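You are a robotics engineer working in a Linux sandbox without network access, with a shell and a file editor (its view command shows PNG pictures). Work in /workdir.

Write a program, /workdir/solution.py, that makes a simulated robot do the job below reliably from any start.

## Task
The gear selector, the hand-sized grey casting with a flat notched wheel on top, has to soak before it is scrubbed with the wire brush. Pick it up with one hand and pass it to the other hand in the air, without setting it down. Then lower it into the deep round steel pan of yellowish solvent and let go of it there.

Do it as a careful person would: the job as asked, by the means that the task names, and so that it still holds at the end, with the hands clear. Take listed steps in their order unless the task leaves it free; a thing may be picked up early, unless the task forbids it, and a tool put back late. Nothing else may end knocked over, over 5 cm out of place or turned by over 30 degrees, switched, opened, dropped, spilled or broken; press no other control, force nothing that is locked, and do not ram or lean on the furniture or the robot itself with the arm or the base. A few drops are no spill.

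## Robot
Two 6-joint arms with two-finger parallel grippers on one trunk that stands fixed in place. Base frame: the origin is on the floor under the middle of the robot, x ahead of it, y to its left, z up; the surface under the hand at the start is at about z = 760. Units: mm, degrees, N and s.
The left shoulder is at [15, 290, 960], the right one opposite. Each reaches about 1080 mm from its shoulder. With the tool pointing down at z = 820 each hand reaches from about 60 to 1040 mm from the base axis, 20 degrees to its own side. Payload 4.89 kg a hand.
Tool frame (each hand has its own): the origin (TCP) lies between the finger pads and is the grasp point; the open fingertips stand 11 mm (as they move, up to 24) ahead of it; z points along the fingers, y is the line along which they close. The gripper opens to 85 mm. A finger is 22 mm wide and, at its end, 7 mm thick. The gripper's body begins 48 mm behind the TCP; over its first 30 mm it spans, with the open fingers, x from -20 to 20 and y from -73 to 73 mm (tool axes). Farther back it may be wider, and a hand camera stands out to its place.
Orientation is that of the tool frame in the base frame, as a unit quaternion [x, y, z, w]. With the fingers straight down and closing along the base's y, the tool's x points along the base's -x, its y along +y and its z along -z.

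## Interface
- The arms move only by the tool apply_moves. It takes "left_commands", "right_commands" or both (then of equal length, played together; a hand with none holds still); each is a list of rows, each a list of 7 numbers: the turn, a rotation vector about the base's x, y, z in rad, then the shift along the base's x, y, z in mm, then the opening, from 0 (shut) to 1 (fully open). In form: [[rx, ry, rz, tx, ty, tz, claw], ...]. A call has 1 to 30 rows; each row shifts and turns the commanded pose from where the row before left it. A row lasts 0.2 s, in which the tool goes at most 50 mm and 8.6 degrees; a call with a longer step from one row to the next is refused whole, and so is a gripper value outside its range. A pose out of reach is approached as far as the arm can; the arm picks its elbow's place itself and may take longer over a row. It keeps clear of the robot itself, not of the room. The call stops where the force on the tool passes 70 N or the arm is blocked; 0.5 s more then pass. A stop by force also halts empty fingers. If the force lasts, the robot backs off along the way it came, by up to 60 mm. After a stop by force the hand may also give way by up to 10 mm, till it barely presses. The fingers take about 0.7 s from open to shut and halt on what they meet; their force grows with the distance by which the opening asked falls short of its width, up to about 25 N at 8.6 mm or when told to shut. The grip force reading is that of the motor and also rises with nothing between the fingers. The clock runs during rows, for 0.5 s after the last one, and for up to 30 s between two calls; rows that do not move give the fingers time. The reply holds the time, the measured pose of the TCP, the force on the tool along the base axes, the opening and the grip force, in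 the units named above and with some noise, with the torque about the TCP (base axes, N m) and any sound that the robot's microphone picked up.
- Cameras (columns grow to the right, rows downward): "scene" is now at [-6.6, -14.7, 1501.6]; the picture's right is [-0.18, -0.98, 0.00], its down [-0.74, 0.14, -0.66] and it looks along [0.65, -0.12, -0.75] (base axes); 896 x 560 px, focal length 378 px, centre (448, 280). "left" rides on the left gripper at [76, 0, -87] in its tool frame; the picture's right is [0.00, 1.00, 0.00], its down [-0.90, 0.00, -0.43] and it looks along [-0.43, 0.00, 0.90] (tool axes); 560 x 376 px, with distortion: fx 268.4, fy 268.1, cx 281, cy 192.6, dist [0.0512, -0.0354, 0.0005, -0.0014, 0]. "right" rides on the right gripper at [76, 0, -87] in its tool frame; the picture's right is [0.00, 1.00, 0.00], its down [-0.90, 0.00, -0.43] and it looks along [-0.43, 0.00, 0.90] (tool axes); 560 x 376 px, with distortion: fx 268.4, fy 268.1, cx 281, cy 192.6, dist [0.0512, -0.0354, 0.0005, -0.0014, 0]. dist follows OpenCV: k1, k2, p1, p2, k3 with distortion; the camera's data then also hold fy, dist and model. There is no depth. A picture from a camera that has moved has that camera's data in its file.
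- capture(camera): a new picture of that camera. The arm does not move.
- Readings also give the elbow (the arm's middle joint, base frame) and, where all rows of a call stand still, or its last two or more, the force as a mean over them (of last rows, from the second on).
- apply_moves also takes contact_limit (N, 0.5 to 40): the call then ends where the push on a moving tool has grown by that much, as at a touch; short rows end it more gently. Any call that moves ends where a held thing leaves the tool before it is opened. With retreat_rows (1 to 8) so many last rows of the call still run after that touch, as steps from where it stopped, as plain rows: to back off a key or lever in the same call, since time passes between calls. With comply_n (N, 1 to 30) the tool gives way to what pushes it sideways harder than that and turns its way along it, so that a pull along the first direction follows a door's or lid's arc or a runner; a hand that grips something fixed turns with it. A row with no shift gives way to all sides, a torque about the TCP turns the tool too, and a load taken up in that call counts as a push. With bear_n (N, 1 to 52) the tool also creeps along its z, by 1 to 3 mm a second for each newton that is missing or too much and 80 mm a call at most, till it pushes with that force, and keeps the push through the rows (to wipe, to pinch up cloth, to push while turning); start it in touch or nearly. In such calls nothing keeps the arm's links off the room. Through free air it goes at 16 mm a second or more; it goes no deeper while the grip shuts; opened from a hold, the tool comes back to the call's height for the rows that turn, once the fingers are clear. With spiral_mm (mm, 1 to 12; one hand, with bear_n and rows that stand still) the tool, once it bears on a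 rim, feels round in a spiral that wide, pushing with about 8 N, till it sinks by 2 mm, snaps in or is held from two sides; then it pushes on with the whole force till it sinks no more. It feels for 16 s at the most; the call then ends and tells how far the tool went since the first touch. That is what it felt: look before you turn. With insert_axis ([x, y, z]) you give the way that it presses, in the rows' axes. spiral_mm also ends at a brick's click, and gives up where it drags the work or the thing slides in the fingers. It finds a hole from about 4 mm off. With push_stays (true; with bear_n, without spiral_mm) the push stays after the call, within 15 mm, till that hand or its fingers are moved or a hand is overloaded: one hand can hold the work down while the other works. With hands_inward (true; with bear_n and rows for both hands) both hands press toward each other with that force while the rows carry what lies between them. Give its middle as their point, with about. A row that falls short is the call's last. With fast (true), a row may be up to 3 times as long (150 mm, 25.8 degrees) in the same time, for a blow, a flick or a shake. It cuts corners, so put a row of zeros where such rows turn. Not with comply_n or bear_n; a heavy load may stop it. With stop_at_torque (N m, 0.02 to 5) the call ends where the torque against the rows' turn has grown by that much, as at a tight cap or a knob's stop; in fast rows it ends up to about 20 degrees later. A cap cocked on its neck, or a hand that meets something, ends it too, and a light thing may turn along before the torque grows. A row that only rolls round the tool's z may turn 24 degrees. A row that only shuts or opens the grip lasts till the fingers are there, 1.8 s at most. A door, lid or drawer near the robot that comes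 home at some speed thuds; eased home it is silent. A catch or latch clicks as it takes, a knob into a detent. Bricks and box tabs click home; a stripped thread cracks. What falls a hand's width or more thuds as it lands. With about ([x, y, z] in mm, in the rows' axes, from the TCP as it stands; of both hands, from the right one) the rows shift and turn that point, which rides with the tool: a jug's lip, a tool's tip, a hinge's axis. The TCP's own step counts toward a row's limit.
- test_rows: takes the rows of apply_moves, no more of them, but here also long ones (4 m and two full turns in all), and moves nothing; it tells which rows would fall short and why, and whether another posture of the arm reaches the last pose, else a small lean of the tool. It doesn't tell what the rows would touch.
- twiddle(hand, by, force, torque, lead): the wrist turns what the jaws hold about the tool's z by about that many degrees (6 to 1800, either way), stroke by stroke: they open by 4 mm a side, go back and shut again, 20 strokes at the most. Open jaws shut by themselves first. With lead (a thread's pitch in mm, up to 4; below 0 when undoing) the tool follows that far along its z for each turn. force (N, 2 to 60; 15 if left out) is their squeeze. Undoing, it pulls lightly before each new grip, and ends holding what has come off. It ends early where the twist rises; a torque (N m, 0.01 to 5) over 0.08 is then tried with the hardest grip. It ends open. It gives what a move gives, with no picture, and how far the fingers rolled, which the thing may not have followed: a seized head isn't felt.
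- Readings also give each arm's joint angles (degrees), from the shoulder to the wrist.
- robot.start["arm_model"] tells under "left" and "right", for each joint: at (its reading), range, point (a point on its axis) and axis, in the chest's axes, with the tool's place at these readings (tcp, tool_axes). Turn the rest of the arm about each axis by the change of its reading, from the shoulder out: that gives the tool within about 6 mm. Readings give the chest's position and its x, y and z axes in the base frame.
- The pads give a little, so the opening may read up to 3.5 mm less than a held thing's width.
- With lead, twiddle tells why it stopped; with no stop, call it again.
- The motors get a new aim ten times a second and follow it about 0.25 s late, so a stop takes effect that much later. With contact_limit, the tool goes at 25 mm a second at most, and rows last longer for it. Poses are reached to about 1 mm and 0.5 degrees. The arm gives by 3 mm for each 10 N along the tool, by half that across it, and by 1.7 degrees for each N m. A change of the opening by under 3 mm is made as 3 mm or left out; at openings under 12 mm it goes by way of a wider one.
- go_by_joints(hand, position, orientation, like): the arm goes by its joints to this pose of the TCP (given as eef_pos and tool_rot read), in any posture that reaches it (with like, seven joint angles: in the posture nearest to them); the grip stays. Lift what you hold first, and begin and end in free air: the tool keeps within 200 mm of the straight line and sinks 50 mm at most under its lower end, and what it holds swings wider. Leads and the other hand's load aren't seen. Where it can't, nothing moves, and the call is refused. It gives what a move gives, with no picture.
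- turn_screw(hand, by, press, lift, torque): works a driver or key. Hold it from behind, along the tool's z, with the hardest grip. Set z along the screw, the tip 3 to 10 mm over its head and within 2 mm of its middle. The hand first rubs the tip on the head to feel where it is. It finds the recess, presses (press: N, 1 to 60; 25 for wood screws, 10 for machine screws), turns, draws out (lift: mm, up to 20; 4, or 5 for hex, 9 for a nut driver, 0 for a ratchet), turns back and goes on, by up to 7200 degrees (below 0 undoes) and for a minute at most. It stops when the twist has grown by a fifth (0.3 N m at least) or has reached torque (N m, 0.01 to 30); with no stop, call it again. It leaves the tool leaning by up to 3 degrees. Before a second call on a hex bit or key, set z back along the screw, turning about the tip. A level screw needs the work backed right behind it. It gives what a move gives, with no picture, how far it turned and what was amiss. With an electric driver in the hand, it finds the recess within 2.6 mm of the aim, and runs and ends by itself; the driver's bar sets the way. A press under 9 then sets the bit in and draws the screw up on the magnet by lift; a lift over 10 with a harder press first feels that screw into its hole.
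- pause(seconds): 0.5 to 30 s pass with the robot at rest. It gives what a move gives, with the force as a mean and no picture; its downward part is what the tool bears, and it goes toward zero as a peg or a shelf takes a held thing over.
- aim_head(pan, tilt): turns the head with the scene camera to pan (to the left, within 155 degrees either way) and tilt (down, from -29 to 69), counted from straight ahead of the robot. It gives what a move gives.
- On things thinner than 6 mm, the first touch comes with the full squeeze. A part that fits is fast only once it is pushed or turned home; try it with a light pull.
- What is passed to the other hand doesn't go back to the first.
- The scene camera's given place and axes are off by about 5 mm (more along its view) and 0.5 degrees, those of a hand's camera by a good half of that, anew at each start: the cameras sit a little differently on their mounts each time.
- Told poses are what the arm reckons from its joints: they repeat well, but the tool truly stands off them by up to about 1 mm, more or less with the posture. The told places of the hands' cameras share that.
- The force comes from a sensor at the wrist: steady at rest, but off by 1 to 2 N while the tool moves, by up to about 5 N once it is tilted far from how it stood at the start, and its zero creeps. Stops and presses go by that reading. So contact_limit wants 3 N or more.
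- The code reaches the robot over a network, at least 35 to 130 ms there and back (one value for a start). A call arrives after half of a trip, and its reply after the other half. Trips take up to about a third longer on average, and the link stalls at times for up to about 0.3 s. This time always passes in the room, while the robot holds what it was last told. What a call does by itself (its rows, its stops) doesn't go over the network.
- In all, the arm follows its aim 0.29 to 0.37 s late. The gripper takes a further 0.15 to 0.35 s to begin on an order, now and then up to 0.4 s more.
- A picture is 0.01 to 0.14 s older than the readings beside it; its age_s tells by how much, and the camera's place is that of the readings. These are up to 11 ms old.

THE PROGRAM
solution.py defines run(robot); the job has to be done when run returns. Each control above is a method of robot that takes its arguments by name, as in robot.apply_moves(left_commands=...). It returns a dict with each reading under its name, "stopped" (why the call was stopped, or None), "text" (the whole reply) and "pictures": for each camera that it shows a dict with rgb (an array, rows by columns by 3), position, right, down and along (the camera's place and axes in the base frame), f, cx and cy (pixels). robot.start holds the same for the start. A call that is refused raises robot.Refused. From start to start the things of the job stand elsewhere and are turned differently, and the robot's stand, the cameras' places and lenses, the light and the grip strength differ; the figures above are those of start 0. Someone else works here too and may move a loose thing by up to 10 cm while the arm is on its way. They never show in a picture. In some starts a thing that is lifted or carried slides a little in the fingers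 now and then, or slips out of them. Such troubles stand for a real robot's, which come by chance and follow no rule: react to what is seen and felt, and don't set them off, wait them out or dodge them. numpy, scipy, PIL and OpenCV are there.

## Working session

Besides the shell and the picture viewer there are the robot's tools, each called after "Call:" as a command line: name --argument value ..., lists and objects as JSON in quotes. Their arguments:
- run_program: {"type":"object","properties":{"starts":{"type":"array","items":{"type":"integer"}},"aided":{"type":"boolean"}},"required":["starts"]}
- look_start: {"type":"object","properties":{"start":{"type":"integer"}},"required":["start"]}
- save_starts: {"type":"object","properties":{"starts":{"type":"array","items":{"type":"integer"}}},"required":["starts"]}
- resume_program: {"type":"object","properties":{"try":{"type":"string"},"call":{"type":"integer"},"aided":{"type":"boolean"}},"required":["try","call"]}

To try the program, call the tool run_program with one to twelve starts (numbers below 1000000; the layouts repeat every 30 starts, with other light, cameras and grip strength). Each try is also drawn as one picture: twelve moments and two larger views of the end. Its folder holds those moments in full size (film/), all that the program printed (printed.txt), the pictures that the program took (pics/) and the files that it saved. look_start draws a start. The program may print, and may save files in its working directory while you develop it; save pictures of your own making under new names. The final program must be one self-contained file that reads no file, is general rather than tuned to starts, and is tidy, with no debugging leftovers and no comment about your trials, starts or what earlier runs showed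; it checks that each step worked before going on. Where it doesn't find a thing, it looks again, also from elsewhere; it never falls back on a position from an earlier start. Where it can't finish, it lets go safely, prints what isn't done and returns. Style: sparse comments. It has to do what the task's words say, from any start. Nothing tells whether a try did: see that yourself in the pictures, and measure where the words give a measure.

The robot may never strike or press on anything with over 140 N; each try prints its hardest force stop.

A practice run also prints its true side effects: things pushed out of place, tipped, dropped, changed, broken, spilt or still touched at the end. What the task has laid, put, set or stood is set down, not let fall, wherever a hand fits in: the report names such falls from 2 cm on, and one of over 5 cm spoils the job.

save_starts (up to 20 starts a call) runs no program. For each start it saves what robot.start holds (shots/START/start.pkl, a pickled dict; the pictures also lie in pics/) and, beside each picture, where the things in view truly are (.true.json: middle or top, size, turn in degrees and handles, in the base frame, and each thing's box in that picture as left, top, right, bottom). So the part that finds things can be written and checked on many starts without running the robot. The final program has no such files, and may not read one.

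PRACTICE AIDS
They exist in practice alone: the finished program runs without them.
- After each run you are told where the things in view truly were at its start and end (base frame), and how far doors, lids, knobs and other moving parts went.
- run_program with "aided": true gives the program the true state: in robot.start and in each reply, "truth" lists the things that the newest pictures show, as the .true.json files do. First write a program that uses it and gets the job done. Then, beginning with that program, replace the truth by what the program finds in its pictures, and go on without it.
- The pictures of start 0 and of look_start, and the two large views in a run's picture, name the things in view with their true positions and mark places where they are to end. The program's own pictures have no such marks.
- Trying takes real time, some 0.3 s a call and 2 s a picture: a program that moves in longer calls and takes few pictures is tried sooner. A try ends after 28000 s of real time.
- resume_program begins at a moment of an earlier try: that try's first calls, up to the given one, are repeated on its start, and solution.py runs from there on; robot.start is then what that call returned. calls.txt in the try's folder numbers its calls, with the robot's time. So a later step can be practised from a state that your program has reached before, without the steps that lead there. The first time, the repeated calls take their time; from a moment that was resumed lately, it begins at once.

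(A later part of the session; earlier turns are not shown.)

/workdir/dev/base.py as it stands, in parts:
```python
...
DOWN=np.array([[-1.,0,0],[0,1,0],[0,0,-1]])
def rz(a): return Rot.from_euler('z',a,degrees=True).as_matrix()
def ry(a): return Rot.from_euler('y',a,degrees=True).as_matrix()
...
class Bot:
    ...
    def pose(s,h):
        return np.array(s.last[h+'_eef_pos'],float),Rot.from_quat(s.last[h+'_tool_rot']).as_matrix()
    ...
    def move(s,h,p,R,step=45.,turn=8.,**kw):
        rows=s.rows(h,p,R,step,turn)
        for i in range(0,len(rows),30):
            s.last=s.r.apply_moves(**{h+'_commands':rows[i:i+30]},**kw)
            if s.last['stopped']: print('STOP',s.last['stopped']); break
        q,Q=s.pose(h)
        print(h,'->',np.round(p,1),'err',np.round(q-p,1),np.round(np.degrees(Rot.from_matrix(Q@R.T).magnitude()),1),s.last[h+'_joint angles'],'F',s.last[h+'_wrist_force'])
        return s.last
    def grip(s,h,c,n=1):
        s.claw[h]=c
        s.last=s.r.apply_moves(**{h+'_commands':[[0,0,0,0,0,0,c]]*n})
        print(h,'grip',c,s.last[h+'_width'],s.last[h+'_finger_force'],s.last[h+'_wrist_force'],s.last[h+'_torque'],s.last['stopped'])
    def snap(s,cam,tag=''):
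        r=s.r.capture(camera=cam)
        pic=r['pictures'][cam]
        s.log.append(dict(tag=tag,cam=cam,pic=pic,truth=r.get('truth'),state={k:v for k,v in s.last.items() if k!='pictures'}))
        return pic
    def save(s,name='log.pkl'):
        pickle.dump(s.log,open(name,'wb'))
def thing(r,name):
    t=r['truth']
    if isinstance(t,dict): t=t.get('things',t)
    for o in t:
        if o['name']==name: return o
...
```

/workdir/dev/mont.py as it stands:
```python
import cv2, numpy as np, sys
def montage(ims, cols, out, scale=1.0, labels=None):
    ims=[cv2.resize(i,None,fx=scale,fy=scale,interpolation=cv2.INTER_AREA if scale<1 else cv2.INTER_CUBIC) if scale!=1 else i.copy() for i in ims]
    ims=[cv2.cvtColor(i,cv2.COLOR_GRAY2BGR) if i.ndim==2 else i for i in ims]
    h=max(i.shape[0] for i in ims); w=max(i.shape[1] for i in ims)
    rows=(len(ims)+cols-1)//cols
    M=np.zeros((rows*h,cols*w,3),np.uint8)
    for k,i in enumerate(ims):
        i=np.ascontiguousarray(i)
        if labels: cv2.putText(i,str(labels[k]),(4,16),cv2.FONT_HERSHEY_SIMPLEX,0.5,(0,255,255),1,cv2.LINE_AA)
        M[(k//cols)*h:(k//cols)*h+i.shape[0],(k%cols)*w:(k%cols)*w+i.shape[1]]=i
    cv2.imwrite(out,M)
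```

View /workdir/view/a.png

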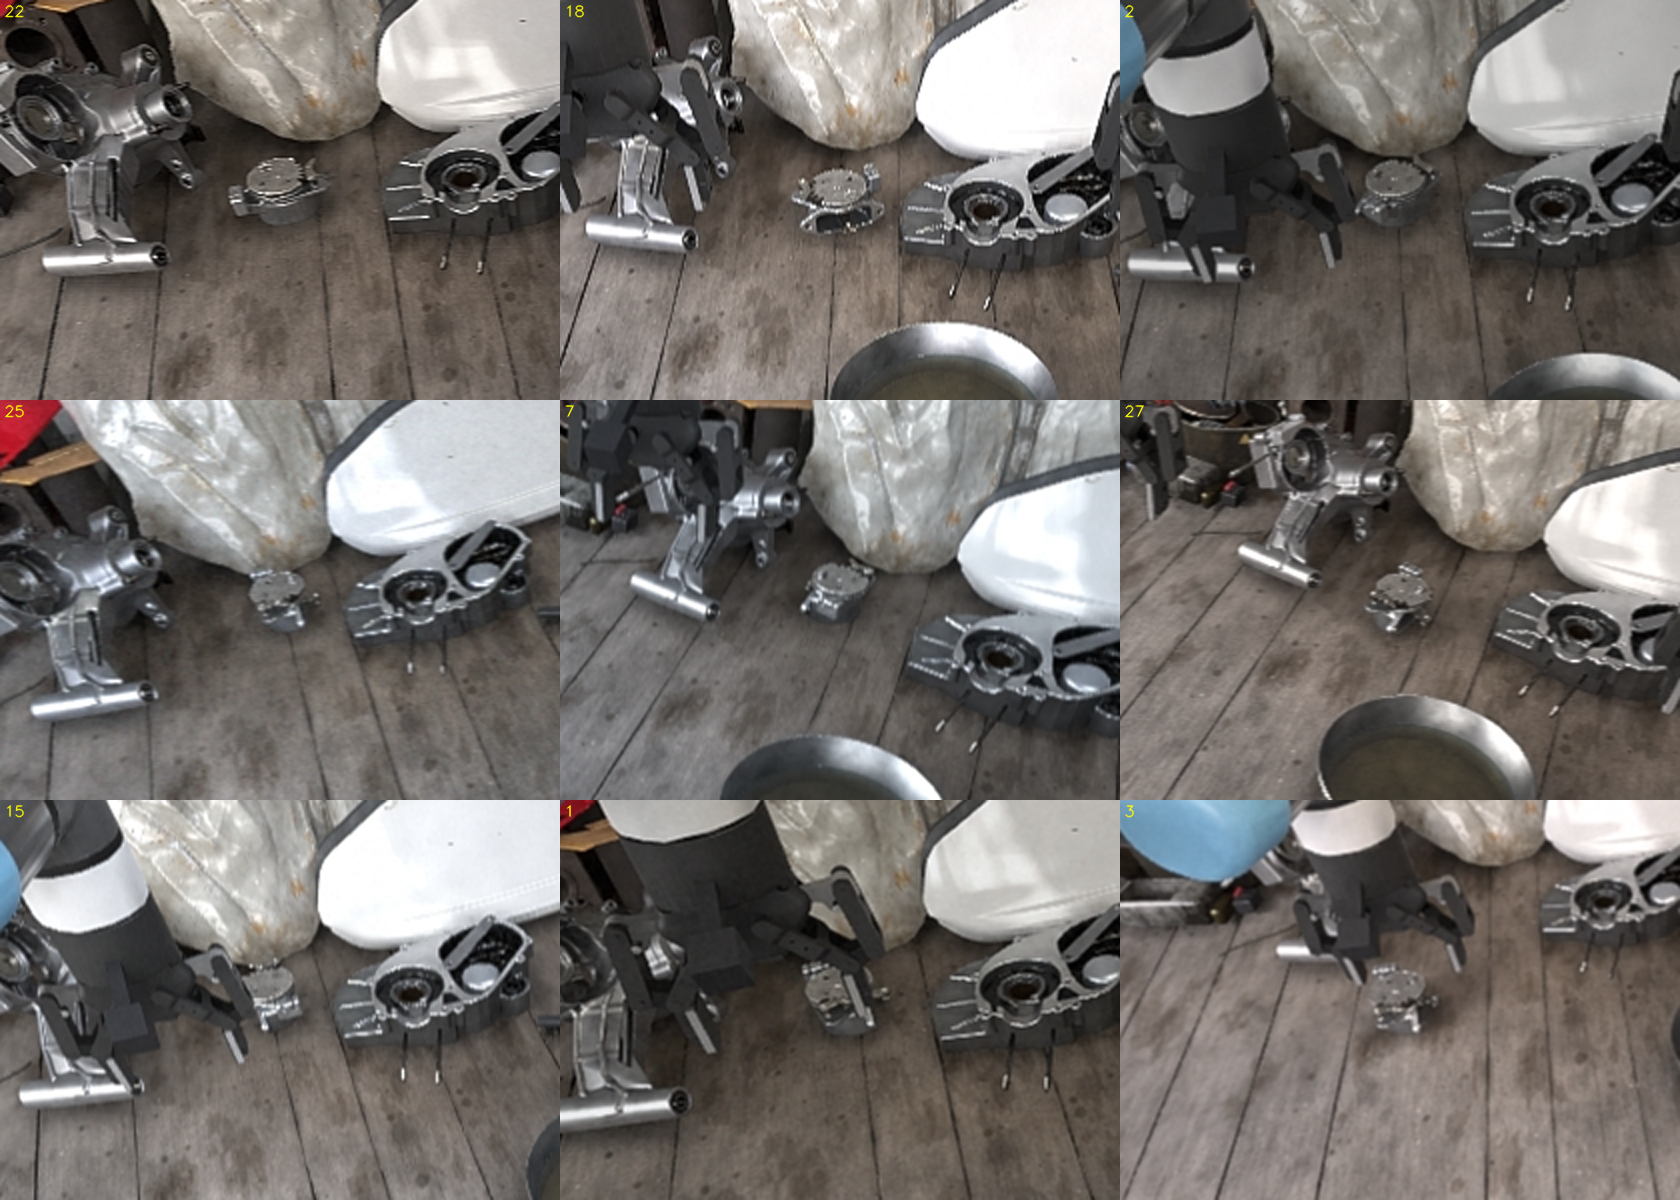

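```bash
cd /workdir && cat >> dev/base.py <<'E'
def true_pose(r):
    w=thing(r,'selector wheel');g=thing(r,'gear selector')
    if w is None or g is None: return None
    z=np.array(w['axis'],float);z/=np.linalg.norm(z)
    x=np.array([np.cos(np.radians(g['yaw'])),np.sin(np.radians(g['yaw'])),0]);x[2]=-(x@z)/z[2];x/=np.linalg.norm(x)
    R=np.c_[x,np.cross(z,x),z]
    return np.array(w['pivot'])-50*z,R
E
cat dev/base.py > solution.py; cat >> solution.py <<'E'
def run(robot):
    b=Bot(robot)
    g=thing(robot.start,'gear selector'); yaw=g['yaw']
    Ro=rz(yaw); o=np.array([*g['centre'][:2],760.])-Ro@[0.6,2.1,0]
    def rel(tag):
        b.snap('left',tag); l=b.log[-1]; t=true_pose(l)
        if t is None: print(tag,'unseen'); return
        p,R=b.pose('left')
        print('##',tag,'tcp in part',np.round(t[1].T@(p-t[0]),1),'tool z in part',np.round(t[1].T@R[:,2],2),b.last['left_width'],b.last['left_finger_force'])
    b.move('right',[500,-400,1100],DOWN)
    R=Ro@ry(15)@rz(180)@DOWN
    p=o+Ro@[54,21,44]
    b.claw['left']=0.62
    b.move('left',p-R[:,2]*120,R); b.snap('left','pre120')
    b.move('left',p-R[:,2]*40,R); b.snap('left','pre40')
    b.move('left',p,R,contact_limit=5); rel('at')
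    b.grip('left',0.0); b.grip('left',0.0,3); rel('shut')
    b.move('left',p+[0,0,30],R,step=10); rel('lift30')
    b.move('left',p+[0,0,120],R,step=25); rel('lift120')
    b.move('left',[640,60,950],R); rel('carry')
    R2=rz(-60 if b.last['left_joint angles'][-1]>0 else 60)@R
    b.move('left',[640,60,950],R2); rel('turn')
    b.last=robot.pause(seconds=5); rel('wait')
    b.move('left',[640,260,950],R2); rel('carry')
    b.move('left',p+[0,0,120],R); rel('back')
    b.save()
E
```

```text
(no output)
```

Call:
run_program --starts '[9,0,5,12]' --aided true

```text
start 9: the program ran to its end; ended at 29 s after 24 calls; force stops 0; side effects: selector is still touched; picture: runs/005_start9/film.png
truly, at the start (base frame, mm): gear selector middle [738.0, 99.0, 788.0], turned 79.0 degrees; parts wash pan middle [480.0, -30.0, 798.0], turned 126.0 degrees; roller lever middle [717.0, 59.0, 814.0], turned to 0.1 degrees (shut 0.0, open 18.0); selector wheel middle [744.0, 98.0, 807.0], turned to 0.0 degrees (shut -36.0, open 36.0)
truly, at the end (base frame, mm): gear selector middle [736.0, 94.0, 893.0], turned 79.0 degrees; parts wash pan middle [480.0, -30.0, 798.0], turned 126.0 degrees; selector wheel middle [742.0, 92.0, 912.0], turned to 0.0 degrees (shut -36.0, open 36.0); roller lever middle [715.0, 54.0, 918.0], turned to 0.1 degrees (shut 0.0, open 18.0); swing arm crankcase middle [995.0, 296.0, 870.0], turned -90.0 degrees; flywheel side crankcase middle [861.0, -184.0, 789.0], turned -90.0 degrees; gear cable offcut middle [961.0, 446.0, 762.0]; wire brush middle [744.0, -414.0, 775.0], turned 68.0 degrees; domed hub cap middle [883.0, -246.0, 798.0], turned -90.0 degrees
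truly, parts that move: roller lever turns from 0 (shut) to 18 (open) degrees: 0.1 at the start, 0.1 to 0.1 on the way, 0.1 at the end; selector wheel turns from -36 (shut) to 36 (open) degrees: 0 at the start, 0 to 0 on the way, 0 at the end
right -> [ 500 -400 1100] err [-0.6  0.1  0. ] 0.3 [-15.2, -9.7, 0.0, 105.1, 95.4, 89.8, -15.2] F [0.0, 0.5, -0.9]
left -> [735.6 185.5 919.9] err [-0.3 -0.3 -0.8] 0.2 [3.3, 33.8, 0.0, 79.7, 111.5, 75.3, -97.9] F [-0.3, -0.2, -0.3]
left -> [731.6 165.2 842.6] err [-0.2  0.2  0.4] 0.3 [4.8, 38.9, 0.0, 83.8, 121.1, 74.8, -96.3] F [-0.1, -0.4, 0.4]
STOP stopped in row 1 (left hand): the force on the tool changed by as much as was asked; the commanded pose now lies on the row's line, as far along as the tool got
left -> [729.6 155.  804. ] err [ 1.   2.7 11.8] 0.6 [5.4, 41.0, 0.0, 84.8, 124.6, 74.7, -95.7] F [-1.1, -0.8, 1.8]
## at tcp in part [56.8 20.6 55.8] tool z in part [-0.27 -0.01 -0.96] 53.1 0.0
left grip 0.0 33.9 31.1 [-0.3, 0.5, 4.3] [0.12, -0.36, -0.01] None
left grip 0.0 33.9 30.7 [0.0, 0.3, 4.2] [0.05, -0.05, -0.03] None
## shut tcp in part [59.  20.6 57.9] tool z in part [-0.26 -0.01 -0.97] 33.9 30.7
left -> [729.6 155.  834. ] err [ 0.3 -0.1 -2.4] 0.7 [5.9, 40.2, 0.0, 83.2, 121.4, 75.5, -95.4] F [-0.6, -0.3, -3.8]
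## lift30 tcp in part [60.1 20.1 57.9] tool z in part [-0.26 -0.01 -0.97] 33.9 30.8
left -> [729.6 155.  924. ] err [-0.4  0.1  0.4] 0.5 [5.6, 33.7, 0.0, 79.3, 111.9, 74.6, -95.4] F [-0.4, -0.2, -3.9]
## lift120 tcp in part [59.5 19.5 57.4] tool z in part [-0.27 -0.   -0.96] 33.9 30.7
left -> [640  60 950] err [0.5 0.  0.2] 0.2 [15.0, 26.6, 0.0, 87.2, 115.1, 74.9, -85.6] F [-0.6, 0.0, -3.6]
## carry tcp in part [60.2 20.4 58.2] tool z in part [-0.26 -0.   -0.97] 33.9 31.0
left -> [640  60 950] err [-0.3 -0.2 -0.4] 0.5 [18.5, 23.2, 0.0, 95.8, 132.6, 84.3, -22.3] F [0.1, -0.8, -4.4]
## turn tcp in part [59.2 20.  58. ] tool z in part [-0.26 -0.01 -0.97] 33.9 30.7
## wait tcp in part [59.9 20.3 58.1] tool z in part [-0.27 -0.01 -0.96] 33.9 30.5
left -> [640 260 950] err [-0.4  0.6  0.7] 0.2 [-1.6, 13.4, 0.0, 108.7, 133.2, 79.9, -41.6] F [0.3, -0.7, -4.2]
## carry tcp in part [60.3 19.8 58.1] tool z in part [-0.27 -0.01 -0.96] 33.9 30.1
left -> [729.6 155.  924. ] err [ 0.6 -0.7 -0.6] 0.6 [6.0, 34.0, 0.0, 79.0, 111.9, 75.5, -95.4] F [-0.3, 0.2, -4.1]
## back tcp in part [59.7 19.6 57.8] tool z in part [-0.26 -0.01 -0.97] 33.9 30.7

start 0: the program ran to its end; ended at 27 s after 24 calls; force stops 0; side effects: none; picture: runs/005_start0/film.png
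truly, at the start (base frame, mm): gear selector middle [820.0, 148.0, 788.0], turned -163.0 degrees; parts wash pan middle [567.0, -186.0, 798.0], turned 168.0 degrees; selector wheel middle [819.0, 153.0, 807.0], turned to 0.0 degrees (shut -36.0, open 36.0); roller lever middle [866.0, 148.0, 814.0], turned to 0.1 degrees (shut 0.0, open 18.0); wire brush middle [794.0, -314.0, 775.0], turned 68.0 degrees
truly, at the end (base frame, mm): gear selector middle [574.0, 283.0, 795.0], turned 156.0 degrees; parts wash pan middle [567.0, -186.0, 798.0], turned 168.0 degrees; roller lever middle [602.0, 242.0, 784.0], turned to 0.1 degrees (shut 0.0, open 18.0); selector wheel middle [567.0, 267.0, 803.0], turned to 0.0 degrees (shut -36.0, open 36.0); flywheel side crankcase middle [911.0, -84.0, 789.0], turned -90.0 degrees; domed hub cap middle [933.0, -146.0, 798.0], turned -90.0 degrees; steel strap middle [1008.0, -152.0, 819.0], turned -45.0 degrees; swing arm crankcase middle [1045.0, 397.0, 870.0], turned -90.0 degrees; wire brush middle [794.0, -314.0, 775.0], turned 68.0 degrees
truly, parts that move: selector wheel turns from -36 (shut) to 36 (open) degrees: 0 at the start, 0 to 0 on the way, 0 at the end; roller lever turns from 0 (shut) to 18 (open) degrees: 0.1 at the start, 0.1 to 0.1 on the way, 0.1 at the end; lever roller turns from 0 (shut) to 360 (open) degrees: 19.1 at the start, 19.1 to 19.4 on the way, 19.4 at the end
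right -> [ 500 -400 1100] err [-0.5  0.2 -0.4] 0.3 [-15.1, -9.7, 0.0, 105.2, 95.7, 89.9, -15.0] F [0.4, -0.3, -0.5]
left -> [744.8 105.2 919.9] err [ 0.  -0.1 -0. ] 0.2 [17.2, 35.5, 0.0, 80.8, 128.7, 98.3, 33.3] F [-0.2, -0.9, 0.9]
left -> [764.6 111.3 842.6] err [-0.4  0.6  0.8] 0.2 [16.2, 42.4, 0.0, 81.5, 136.5, 98.2, 32.3] F [0.0, -0.3, 0.5]
STOP stopped in row 1 (left hand): the force on the tool changed by as much as was asked; the commanded pose now lies on the row's line, as far along as the tool got
left -> [774.5 114.3 804. ] err [-3.1 -0.7 11.6] 0.2 [15.9, 45.3, 0.0, 80.9, 138.8, 98.2, 32.1] F [-0.6, -1.5, 1.5]
## at tcp in part [58.1 20.3 55.6] tool z in part [-0.26 -0.   -0.97] 53.2 0.1
left grip 0.0 34.0 25.0 [1.0, -0.1, 3.2] [-0.03, 0.12, -0.04] None
left grip 0.0 34.0 25.1 [0.0, 0.1, 4.0] [-0.09, 0.06, -0.04] None
## shut tcp in part [61.1 20.9 57.3] tool z in part [-0.26 -0.   -0.97] 34.0 25.1
left -> [774.5 114.3 834. ] err [-0.3 -0.1 -1.9] 0.4 [15.7, 44.2, 0.0, 79.9, 136.5, 97.9, 32.0] F [0.3, -0.9, -3.9]
## lift30 tcp in part [63.  19.8 56.7] tool z in part [-0.39 -0.01 -0.92] 34.0 25.0
left -> [774.5 114.3 924. ] err [-0.3  0.4  0.7] 0.2 [15.8, 38.0, 0.0, 75.9, 126.6, 98.2, 32.0] F [0.4, -0.4, -4.7]
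## lift120 tcp in part [65.8 20.  55.1] tool z in part [-0.5  -0.01 -0.87] 34.0 25.1
left -> [640  60 950] err [-0.6 -0.5 -1.2] 0.2 [24.2, 25.5, 0.0, 92.0, 128.9, 100.0, 40.2] F [0.9, -0.8, -4.1]
## carry tcp in part [65.7 20.2 55.3] tool z in part [-0.5  -0.01 -0.87] 34.0 24.3
left -> [640  60 950] err [0.9 0.  0.6] 0.1 [18.3, 23.2, 0.0, 95.8, 132.6, 83.9, -24.0] F [0.7, -1.0, -4.3]
## turn tcp in part [65.5 20.6 54.2] tool z in part [-0.52 -0.01 -0.85] 34.0 24.9
## wait tcp in part [65.5 20.7 54.1] tool z in part [-0.52 -0.01 -0.85] 34.0 24.7
STOP stopped in row 5 (left hand): the held thing left the tool; the commanded pose is now the measured one
left -> [640 260 950] err [-0.2  0.7  0.8] 0.6 [-2.0, 13.5, 0.0, 108.4, 132.4, 79.0, -44.4] F [0.3, -0.7, 0.0]
## carry tcp in part [ -38.2 -160.8   16.6] tool z in part [-0.4   0.92  0.04] 14.4 2.2
left -> [774.5 114.3 924. ] err [ 0.  -0.1  0.3] 0.1 [15.7, 38.1, 0.0, 75.8, 126.4, 97.9, 31.8] F [-0.2, -0.5, 0.1]
## back tcp in part [-245.8 -129.4  116.7] tool z in part [-0.23  0.93 -0.27] 0.0 17.9

start 5: the program ran to its end; ended at 25 s after 24 calls; force stops 0; side effects: none; picture: runs/005_start5/film.png
truly, at the start (base frame, mm): gear selector middle [805.0, 78.0, 788.0], turned 144.0 degrees; parts wash pan middle [539.0, -69.0, 798.0], turned 151.0 degrees; wire brush middle [794.0, -414.0, 775.0], turned 68.0 degrees; selector wheel middle [808.0, 82.0, 807.0], turned to 0.0 degrees (shut -36.0, open 36.0); domed hub cap middle [933.0, -246.0, 798.0], turned -90.0 degrees; roller lever middle [832.0, 42.0, 814.0], turned to 0.1 degrees (shut 0.0, open 18.0)
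truly, at the end (base frame, mm): gear selector middle [692.0, 262.0, 789.0], turned -165.0 degrees; parts wash pan middle [539.0, -69.0, 798.0], turned 151.0 degrees; roller lever middle [737.0, 260.0, 814.0], turned to 0.1 degrees (shut 0.0, open 18.0); selector wheel middle [690.0, 268.0, 807.0], turned to 0.0 degrees (shut -36.0, open 36.0); swing arm crankcase middle [1045.0, 296.0, 870.0], turned -90.0 degrees; wire brush middle [794.0, -414.0, 775.0], turned 68.0 degrees
truly, parts that move: selector wheel turns from -36 (shut) to 36 (open) degrees: 0 at the start, 0 to 0 on the way, 0 at the end; roller lever turns from 0 (shut) to 18 (open) degrees: 0.1 at the start, 0.1 to 0.1 on the way, 0.1 at the end
right -> [ 500 -400 1100] err [-0.6  0.  -0.3] 0.3 [-15.3, -9.8, 0.0, 105.2, 95.6, 89.8, -15.2] F [-0.1, -0.3, 0.3]
left -> [725.6 112.4 919.9] err [-1.   0.2  0.2] 0.2 [12.3, 31.1, 0.0, 88.4, 133.3, 84.1, -22.9] F [0.1, -0.3, -0.1]
left -> [742.3 100.2 842.6] err [ 0.7 -0.4 -0.2] 0.5 [13.0, 39.4, 0.0, 87.5, 140.6, 84.1, -22.7] F [0.1, -0.4, 0.8]
STOP stopped in row 1 (left hand): the force on the tool changed by as much as was asked; the commanded pose now lies on the row's line, as far along as the tool got
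left -> [750.7  94.1 804. ] err [-2.1  1.5 12.2] 0.1 [13.3, 42.3, 0.0, 87.0, 143.3, 84.4, -21.9] F [1.8, 0.2, 0.6]
## at tcp in part [57.  20.9 56.2] tool z in part [-0.26 -0.   -0.97] 53.3 0.1
left grip 0.0 33.8 23.2 [-1.3, 0.5, 3.9] [-0.26, 0.07, -0.1] None
left grip 0.0 33.8 22.9 [-0.8, 0.6, 3.6] [-0.24, 0.07, -0.09] None
## shut tcp in part [60.5 19.6 57.7] tool z in part [-0.26 -0.   -0.97] 33.8 22.9
left -> [750.7  94.1 834. ] err [-0.2  0.6 -3.1] 0.6 [13.2, 41.4, 0.0, 85.8, 140.7, 84.0, -21.9] F [0.5, 0.9, -4.0]
## lift30 tcp in part [61.5 19.8 56.6] tool z in part [-0.35 -0.01 -0.94] 33.8 23.2
left -> [750.7  94.1 924. ] err [ 0.  -0.4  1.4] 0.3 [13.3, 34.5, 0.0, 82.1, 130.7, 84.3, -21.8] F [0.9, 0.2, -3.9]
## lift120 tcp in part [61.4 19.6 57.6] tool z in part [-0.35 -0.01 -0.94] 33.8 22.3
left -> [640  60 950] err [-0.4  0.8  0. ] 0.4 [18.9, 23.0, 0.0, 96.4, 134.0, 85.8, -16.9] F [2.0, 0.3, -4.1]
## carry tcp in part [61.7 19.5 57.3] tool z in part [-0.36 -0.01 -0.93] 33.8 23.0
left -> [640  60 950] err [ 0.2 -0.7 -0.3] 0.5 [24.5, 26.0, 0.0, 90.9, 127.3, 101.2, 47.3] F [0.7, 0.3, -3.5]
## turn tcp in part [62.3 19.6 57.7] tool z in part [-0.37 -0.   -0.93] 33.8 22.6
## wait tcp in part [61.8 20.8 56.8] tool z in part [-0.37 -0.01 -0.93] 33.8 23.0
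left -> [640 260 950] err [-0.5  0.3 -0.6] 0.2 [5.5, 14.9, 0.0, 107.6, 135.8, 97.3, 28.7] F [0.6, 0.1, -3.4]
## carry tcp in part [62.1 19.7 56.9] tool z in part [-0.38  0.   -0.93] 33.8 22.6
STOP stopped in row 5 (left hand): the held thing left the tool; the commanded pose is now the measured one
left -> [750.7  94.1 924. ] err [-51.1  76.8  11.7] 27.9 [10.2, 24.9, 0.0, 96.1, 135.8, 90.5, 2.1] F [1.2, 0.2, 0.0]
## back tcp in part [ 15.7  94.4 174.8] tool z in part [-0.24  0.09 -0.97] 0.0 18.7

start 12: the program ran to its end; ended at 26 s after 24 calls; force stops 0; side effects: selector is still touched; picture: runs/005_start12/film.png
truly, at the start (base frame, mm): gear selector middle [834.0, 94.0, 788.0], turned -154.0 degrees; parts wash pan middle [626.0, -295.0, 798.0], turned 175.0 degrees; wire brush middle [844.0, -364.0, 775.0], turned 68.0 degrees; selector wheel middle [832.0, 100.0, 807.0], turned to 0.0 degrees (shut -36.0, open 36.0)
truly, at the end (base frame, mm): gear selector middle [840.0, 96.0, 894.0], turned -154.0 degrees; parts wash pan middle [626.0, -295.0, 798.0], turned 175.0 degrees; selector wheel middle [838.0, 102.0, 913.0], turned to 0.0 degrees (shut -36.0, open 36.0); roller lever middle [885.0, 103.0, 920.0], turned to 0.1 degrees (shut 0.0, open 18.0); flywheel side crankcase middle [961.0, -134.0, 789.0], turned -90.0 degrees; domed hub cap middle [983.0, -196.0, 798.0], turned -90.0 degrees; steel strap middle [1058.0, -203.0, 819.0], turned -45.0 degrees; wire brush middle [844.0, -364.0, 775.0], turned 68.0 degrees; swing arm crankcase middle [1095.0, 346.0, 870.0], turned -90.0 degrees
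truly, parts that move: selector wheel turns from -36 (shut) to 36 (open) degrees: 0 at the start, 0 to 0 on the way, 0 at the end; roller lever turns from 0 (shut) to 18 (open) degrees: 0.1 at the start, 0.1 to 0.1 on the way, 0.1 at the end
right -> [ 500 -400 1100] err [-0.2 -0.3 -0.6] 0.3 [-15.2, -9.8, 0.0, 105.3, 95.8, 89.9, -15.1] F [-0.8, -0.2, -0.3]
left -> [766.4  40.  919.9] err [-0.6  0.5 -0.8] 0.0 [22.0, 42.8, 0.0, 67.5, 120.5, 101.1, 47.0] F [0.0, 0.4, 0.0]
left -> [785.   49.1 842.6] err [0.4 0.  1.1] 0.0 [20.9, 48.9, 0.0, 68.4, 127.7, 100.9, 45.9] F [0.1, -0.1, 0.2]
STOP stopped in row 1 (left hand): the force on the tool changed by as much as was asked; the commanded pose now lies on the row's line, as far along as the tool got
left -> [794.3  53.6 804. ] err [-3.  -1.7 12.1] 0.1 [20.5, 51.3, 0.0, 68.4, 130.2, 100.9, 45.5] F [0.4, 0.0, -0.1]
## at tcp in part [58.1 21.8 56.1] tool z in part [-0.26  0.   -0.97] 53.3 0.4
left grip 0.0 34.0 43.1 [1.0, -0.7, 3.0] [0.08, 0.22, -0.02] None
left grip 0.0 34.0 42.1 [0.8, -0.7, 3.1] [0.07, 0.2, -0.02] None
## shut tcp in part [60.3 19.6 57.8] tool z in part [-0.26  0.   -0.97] 34.0 42.1
left -> [794.3  53.6 834. ] err [-0.3  0.4 -2.2] 0.4 [20.2, 50.3, 0.0, 67.5, 128.3, 100.5, 45.3] F [0.2, -0.1, -5.0]
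## lift30 tcp in part [60.2 20.7 57.3] tool z in part [-0.26  0.01 -0.96] 34.0 42.4
left -> [794.3  53.6 924. ] err [ 0.2 -0.   0.1] 0.4 [20.4, 45.2, 0.0, 62.6, 118.2, 101.3, 45.4] F [0.6, -0.1, -5.2]
## lift120 tcp in part [60.8 20.8 57.6] tool z in part [-0.26  0.   -0.97] 34.0 42.8
left -> [640  60 950] err [-0.2  0.2  0.2] 0.2 [24.7, 26.2, 0.0, 90.1, 125.8, 101.8, 49.7] F [1.0, -0.1, -4.8]
## carry tcp in part [61.2 20.  57.2] tool z in part [-0.26 -0.   -0.97] 34.0 43.0
left -> [640  60 950] err [ 0.2 -0.3  0.4] 0.4 [19.3, 23.2, 0.0, 96.1, 133.9, 86.7, -14.1] F [-0.2, -0.1, -4.3]
## turn tcp in part [61.2 19.8 58.2] tool z in part [-0.26  0.   -0.96] 34.0 42.6
## wait tcp in part [61.3 19.3 57.7] tool z in part [-0.26  0.01 -0.96] 34.0 42.4
left -> [640 260 950] err [-0.4 -0.5  0. ] 0.5 [-0.8, 13.3, 0.0, 109.2, 134.9, 81.9, -33.7] F [0.5, -0.4, -4.0]
## carry tcp in part [61.6 20.3 57.8] tool z in part [-0.26  0.   -0.97] 34.0 42.6
left -> [794.3  53.6 924. ] err [0.5 0.4 0. ] 0.5 [20.1, 45.0, 0.0, 63.0, 118.7, 100.4, 45.3] F [0.7, -0.4, -4.6]
## back tcp in part [61.3 20.3 57.5] tool z in part [-0.26 -0.   -0.97] 34.0 43.2
```

```bash
cd /workdir && python3 - <<'E'
s=open('solution.py').read()
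s=s.replace("R=Ro@ry(15)@rz(180)@DOWN","R=Ro@rz(180)@DOWN").replace("p=o+Ro@[54,21,44]","p=o+Ro@[0,0,46]").replace("b.claw['left']=0.62","b.claw['left']=1.0")
open('solution.py','w').write(s)
E
```

```text
(no output)
```

Call:
run_program --starts '[0,5]' --aided true

```text
start 0: the program ran to its end; ended at 28 s after 24 calls; force stops 1, the hardest at 70 N; side effects: none; picture: runs/006_start0/film.png
truly, at the start (base frame, mm): gear selector middle [820.0, 148.0, 788.0], turned -163.0 degrees; parts wash pan middle [567.0, -186.0, 798.0], turned 168.0 degrees; selector wheel middle [819.0, 153.0, 807.0], turned to 0.0 degrees (shut -36.0, open 36.0); roller lever middle [866.0, 148.0, 814.0], turned to 0.1 degrees (shut 0.0, open 18.0); wire brush middle [794.0, -314.0, 775.0], turned 68.0 degrees
truly, at the end (base frame, mm): gear selector middle [819.0, 179.0, 788.0], turned -139.0 degrees; parts wash pan middle [567.0, -186.0, 798.0], turned 168.0 degrees; selector wheel middle [816.0, 184.0, 807.0], turned to -0.0 degrees (shut -36.0, open 36.0); roller lever middle [861.0, 197.0, 814.0], turned to 0.1 degrees (shut 0.0, open 18.0); flywheel side crankcase middle [911.0, -84.0, 789.0], turned -90.0 degrees; domed hub cap middle [933.0, -146.0, 798.0], turned -90.0 degrees; swing arm crankcase middle [1045.0, 397.0, 870.0], turned -90.0 degrees; steel strap middle [1008.0, -152.0, 819.0], turned -45.0 degrees
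truly, parts that move: selector wheel turns from -36 (shut) to 36 (open) degrees: 0 at the start, 0 to 0 on the way, -0 at the end; roller lever turns from 0 (shut) to 18 (open) degrees: 0.1 at the start, 0.1 to 0.1 on the way, 0.1 at the end
right -> [ 500 -400 1100] err [-0.5  0.2 -0.4] 0.3 [-15.1, -9.7, 0.0, 105.2, 95.7, 89.9, -15.0] F [0.4, -0.3, -0.5]
left -> [820.  150.2 926. ] err [0.3 0.1 0.4] 0.0 [10.0, 47.2, 0.0, 54.6, 101.8, 89.9, 27.0] F [-0.3, 0.4, 0.8]
left -> [820.  150.2 846. ] err [-0.1  0.2 -0.1] 0.2 [10.0, 50.7, 0.0, 60.4, 111.2, 90.0, 27.0] F [0.4, -0.2, 1.1]
left -> [820.  150.2 806. ] err [-0.4 -0.4 -0.3] 0.2 [10.0, 53.1, 0.0, 62.2, 115.4, 90.0, 27.0] F [0.6, 0.3, 0.6]
## at tcp in part [ 1.4 -0.2 45.7] tool z in part [-0.  0. -1.] 85.2 0.0
left grip 0.0 76.5 25.0 [0.8, 0.6, 0.2] [0.02, 0.16, -0.01] None
left grip 0.0 76.5 24.8 [1.1, 0.4, 0.2] [0.09, 0.21, -0.01] None
## shut tcp in part [ 1.5 -0.2 45.8] tool z in part [ 0.  0. -1.] 76.5 24.8
STOP stopped in row 4 (left hand): the force on the tool passed its limit at 70 N (the readings are from after the stop); the commanded pose is now the measured one
left -> [820.  150.2 836. ] err [0.4 0.3 2.2] 0.5 [10.1, 51.4, 0.0, 60.4, 111.7, 90.4, 27.2] F [0.9, -1.5, 1.5]
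## lift30 tcp in part [17.1 13.6 78.2] tool z in part [-0.01 -0.01 -1.  ] 37.6 0.1
left -> [820.  150.2 926. ] err [-0.4  0.7  0.2] 0.3 [9.9, 46.9, 0.0, 55.2, 102.3, 89.9, 27.0] F [-0.6, 0.1, -0.7]
## lift120 tcp in part [ 20.   23.9 166.2] tool z in part [ 0.  0. -1.] 0.0 18.7
left -> [640  60 950] err [ 0.4 -0.5  0.3] 0.3 [20.5, 28.7, 0.0, 82.4, 111.0, 90.0, 37.1] F [0.6, -0.3, 0.0]
## carry tcp in part [215.2 -24.7 190.3] tool z in part [ 0.  0. -1.] 0.0 18.6
left -> [640  60 950] err [ 0.2  0.2 -0.2] 0.2 [20.4, 28.7, 0.0, 82.3, 110.9, 89.9, -22.6] F [1.0, 0.4, -0.2]
## turn tcp in part [214.9 -25.4 189.8] tool z in part [ 0. -0. -1.] 0.0 18.6
## wait tcp in part [214.8 -25.5 189.8] tool z in part [ 0. -0. -1.] 0.0 18.3
left -> [640 260 950] err [ 0.3 -0.3 -0.1] 0.2 [2.5, 18.4, 0.0, 97.5, 115.8, 89.8, -40.5] F [0.4, -0.8, 0.3]
## carry tcp in part [  83.9 -175.9  189.9] tool z in part [ 0.  0. -1.] 0.0 18.3
left -> [820.  150.2 926. ] err [ 0.2 -0.3 -0.2] 0.5 [10.1, 47.5, 0.0, 54.1, 101.3, 90.4, 27.1] F [-0.2, 0.6, 0.5]
## back tcp in part [ 20.2  25.  165.8] tool z in part [-0.   -0.01 -1.  ] 0.0 18.6

start 5: the program ran to its end; ended at 29 s after 24 calls; force stops 0; side effects: selector wheel is still touched; picture: runs/006_start5/film.png
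truly, at the start (base frame, mm): gear selector middle [805.0, 78.0, 788.0], turned 144.0 degrees; parts wash pan middle [539.0, -69.0, 798.0], turned 151.0 degrees; wire brush middle [794.0, -414.0, 775.0], turned 68.0 degrees; selector wheel middle [808.0, 82.0, 807.0], turned to 0.0 degrees (shut -36.0, open 36.0); domed hub cap middle [933.0, -246.0, 798.0], turned -90.0 degrees; roller lever middle [832.0, 42.0, 814.0], turned to 0.1 degrees (shut 0.0, open 18.0)
truly, at the end (base frame, mm): gear selector middle [805.0, 77.0, 905.0], turned 144.0 degrees; parts wash pan middle [539.0, -69.0, 798.0], turned 151.0 degrees; selector wheel middle [809.0, 81.0, 923.0], turned to 0.0 degrees (shut -36.0, open 36.0); roller lever middle [832.0, 40.0, 931.0], turned to 0.1 degrees (shut 0.0, open 18.0); flywheel side crankcase middle [911.0, -184.0, 789.0], turned -90.0 degrees; swing arm crankcase middle [1045.0, 296.0, 870.0], turned -90.0 degrees; domed hub cap middle [933.0, -246.0, 798.0], turned -90.0 degrees; steel strap middle [1008.0, -253.0, 819.0], turned -45.0 degrees; wire brush middle [794.0, -414.0, 775.0], turned 68.0 degrees
truly, parts that move: selector wheel turns from -36 (shut) to 36 (open) degrees: 0 at the start, 0 to 0 on the way, 0 at the end; roller lever turns from 0 (shut) to 18 (open) degrees: 0.1 at the start, 0.1 to 0.1 on the way, 0.1 at the end
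right -> [ 500 -400 1100] err [-0.2  0.  -0.4] 0.3 [-15.2, -9.7, 0.0, 105.2, 95.6, 89.8, -15.2] F [0.0, -0.2, -0.2]
left -> [806.7  79.3 926. ] err [-0.1  1.3  0.4] 0.2 [15.0, 49.4, 0.0, 50.6, 100.1, 90.0, -21.1] F [-0.6, -0.4, 0.3]
left -> [806.7  79.3 846. ] err [-0.   0.4 -0.2] 0.2 [15.1, 52.9, 0.0, 56.3, 109.2, 90.0, -21.0] F [0.2, -0.4, -0.3]
left -> [806.7  79.3 806. ] err [ 0.1 -1.1 -0.6] 0.2 [15.2, 55.4, 0.0, 57.8, 113.2, 90.0, -20.9] F [-0.2, 0.4, 0.1]
## at tcp in part [-0.3  0.8 45.4] tool z in part [-0. -0. -1.] 85.3 0.0
left grip 0.0 76.3 23.0 [-0.3, 0.7, -0.2] [0.01, -0.08, 0.02] None
left grip 0.0 76.3 22.5 [0.1, -0.1, 0.0] [0.04, 0.05, 0.02] None
## shut tcp in part [ 0.3 -0.2 45.7] tool z in part [ 0.  0. -1.] 76.3 22.5
left -> [806.7  79.3 836. ] err [0.3 0.1 0.4] 0.3 [15.1, 53.6, 0.0, 56.4, 109.8, 89.9, -20.7] F [0.7, -0.5, -4.3]
## lift30 tcp in part [ 0.2 -0.3 45.4] tool z in part [ 0.  0. -1.] 76.3 22.6
left -> [806.7  79.3 926. ] err [ 0.1  0.4 -0.6] 0.4 [15.1, 49.7, 0.0, 50.2, 99.7, 89.9, -21.2] F [-0.2, 0.0, -4.0]
## lift120 tcp in part [-0.   0.4 45.4] tool z in part [ 0.  0. -1.] 76.3 23.1
left -> [640  60 950] err [-0.9  0.4  0.3] 0.4 [20.5, 28.3, 0.0, 82.9, 111.6, 90.0, -15.3] F [0.8, -0.1, -3.9]
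## carry tcp in part [ 0.2 -0.4 45.3] tool z in part [ 0.  0. -1.] 76.3 22.5
left -> [640  60 950] err [ 0.4 -0.2  0.8] 0.3 [20.5, 28.7, 0.0, 82.2, 110.8, 89.9, 44.3] F [-0.3, -0.6, -3.9]
## turn tcp in part [-0.3  0.3 48.8] tool z in part [ 0.01  0.   -1.  ] 76.3 22.7
## wait tcp in part [ 0.5  0.1 48.3] tool z in part [ 0.02  0.   -1.  ] 76.3 23.1
left -> [640 260 950] err [-0.5  0.6  0.5] 0.3 [2.4, 18.3, 0.0, 97.6, 115.8, 89.7, 26.6] F [0.5, -0.3, -3.5]
## carry tcp in part [ 0.6  0.2 48.5] tool z in part [ 0.01 -0.   -1.  ] 76.3 22.7
left -> [806.7  79.3 926. ] err [-0.3 -0.9 -1. ] 0.4 [15.3, 49.4, 0.0, 50.9, 100.7, 90.2, -20.6] F [-0.2, -0.3, -2.9]
## back tcp in part [ 0.7  0.  49. ] tool z in part [ 0.02 -0.   -1.  ] 76.3 22.7
```

View /workdir/runs/005_start0/film.png

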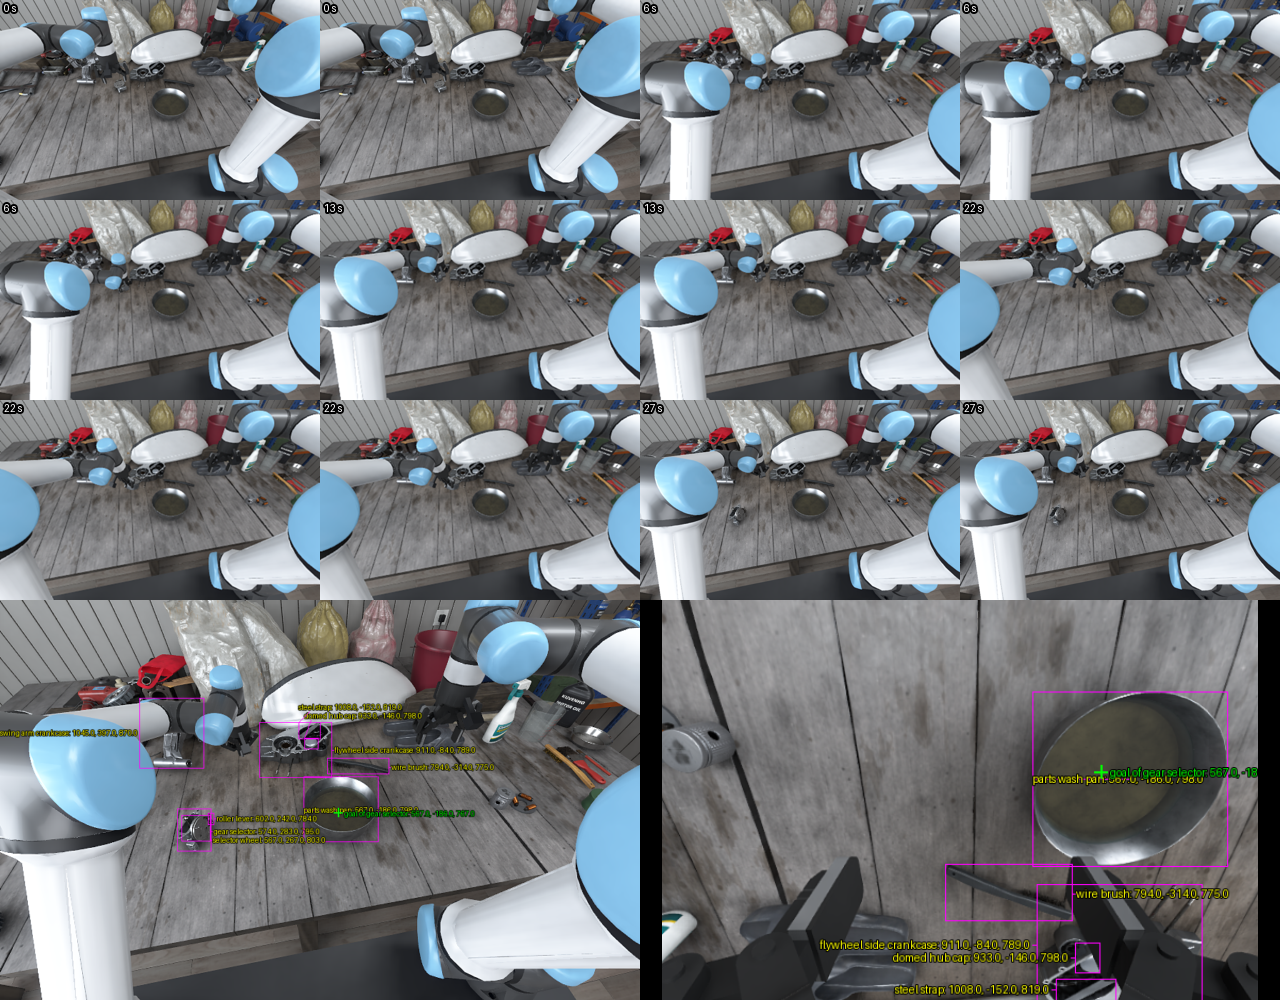

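```bash
cd /workdir && cat runs/006_start0/calls.txt | cut -c1-220 | head -20; python3 -c "
import pickle,sys
sys.path.insert(0,'dev')
from mont import *
L=pickle.load(open('runs/006_start0/log.pkl','rb'))[2:6]+pickle.load(open('runs/005_start0/log.pkl','rb'))[2:10]
montage([l['pic']['rgb'][...,::-1] for l in L],3,'view/b.png',1,[l['tag'] for l in L])
print(L[2]['state']['text'])
print(L[-1]['state']['text'])
"
```

```text
1 1.3 s apply_moves
2 3.4 s apply_moves
3 3.4 s capture
4 4.5 s apply_moves
5 4.5 s capture
6 6.8 s apply_moves
7 6.9 s capture
8 9.0 s apply_moves
9 10.2 s apply_moves
10 10.3 s capture
11 12.3 s apply_moves
12 12.3 s capture
13 13.8 s apply_moves
14 13.9 s capture
15 15.7 s apply_moves
16 15.8 s capture
17 18.0 s apply_moves
18 18.1 s capture
19 23.6 s pause
20 23.7 s capture
clock: 12.3
left_eef_pos: [820.4, 150.5, 838.2]
left_tool_rot: [-0.149, 0.989, 0.004, 0.001]
left_wrist_force: [0.9, -1.5, 1.5]
left_torque: [-0.02, 0.04, 0.0]
left_width: 37.6
left_finger_force: 0.1
left_joint angles: [10.1, 51.4, 0.0, 60.4, 111.7, 90.4, 27.2]
left_elbow: [386.1, 355.0, 1225.0]
right_eef_pos: [499.7, -399.8, 1099.9]
right_tool_rot: [0.0, 1.0, 0.0, 0.0]
right_wrist_force: [-0.1, -0.1, -0.3]
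right_torque: [0.02, 0.0, 0.0]
right_width: 85.2
right_finger_force: 0.1
right_joint angles: [-15.1, -9.6, 0.0, 105.0, 95.5, 90.0, -15.0]
right_elbow: [-6.1, -394.9, 1379.1]
left joints allow a turn about the tool's z of: [200.0, -140.0]
chest position: [-0.1, -0.1, 960.1]
chest axes: [[1.0, 0.0, 0.0001], [0.0, 1.0, 0.0], [-0.0001, 0.0, 1.0]]
head pan, tilt: [-10.5, 48.4]
stops so far: 1, the hardest at 70 N
stopped in row 4 (left hand): the force on the tool passed its limit at 70 N (the readings are from after the stop); the commanded pose is now the measured one
clock: 24.1
left_eef_pos: [639.8, 260.7, 950.8]
left_tool_rot: [0.366, 0.921, -0.052, 0.122]
left_wrist_force: [0.3, -0.7, 0.0]
left_torque: [0.08, 0.03, 0.0]
left_width: 14.4
left_finger_force: 2.2
left_joint angles: [-2.0, 13.5, 0.0, 108.4, 132.4, 79.0, -44.4]
left_elbow: [159.0, 416.9, 1373.0]
right_eef_pos: [499.7, -399.7, 1099.9]
right_tool_rot: [0.0, 1.0, 0.0, 0.0]
right_wrist_force: [-0.1, -0.5, 0.1]
right_torque: [0.08, -0.01, 0.0]
right_width: 85.2
right_finger_force: 0.1
right_joint angles: [-15.1, -9.6, 0.0, 105.0, 95.5, 90.0, -15.0]
right_elbow: [-6.1, -394.9, 1378.9]
left joints allow a turn about the tool's z of: [130.0, -220.0]
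chest position: [-0.1, 0.0, 960.1]
chest axes: [[1.0, 0.0, 0.0001], [0.0, 1.0, -0.0001], [-0.0001, 0.0001, 1.0]]
head pan, tilt: [-10.5, 48.4]
stopped in row 5 (left hand): the held thing left the tool; the commanded pose is now the measured one
```

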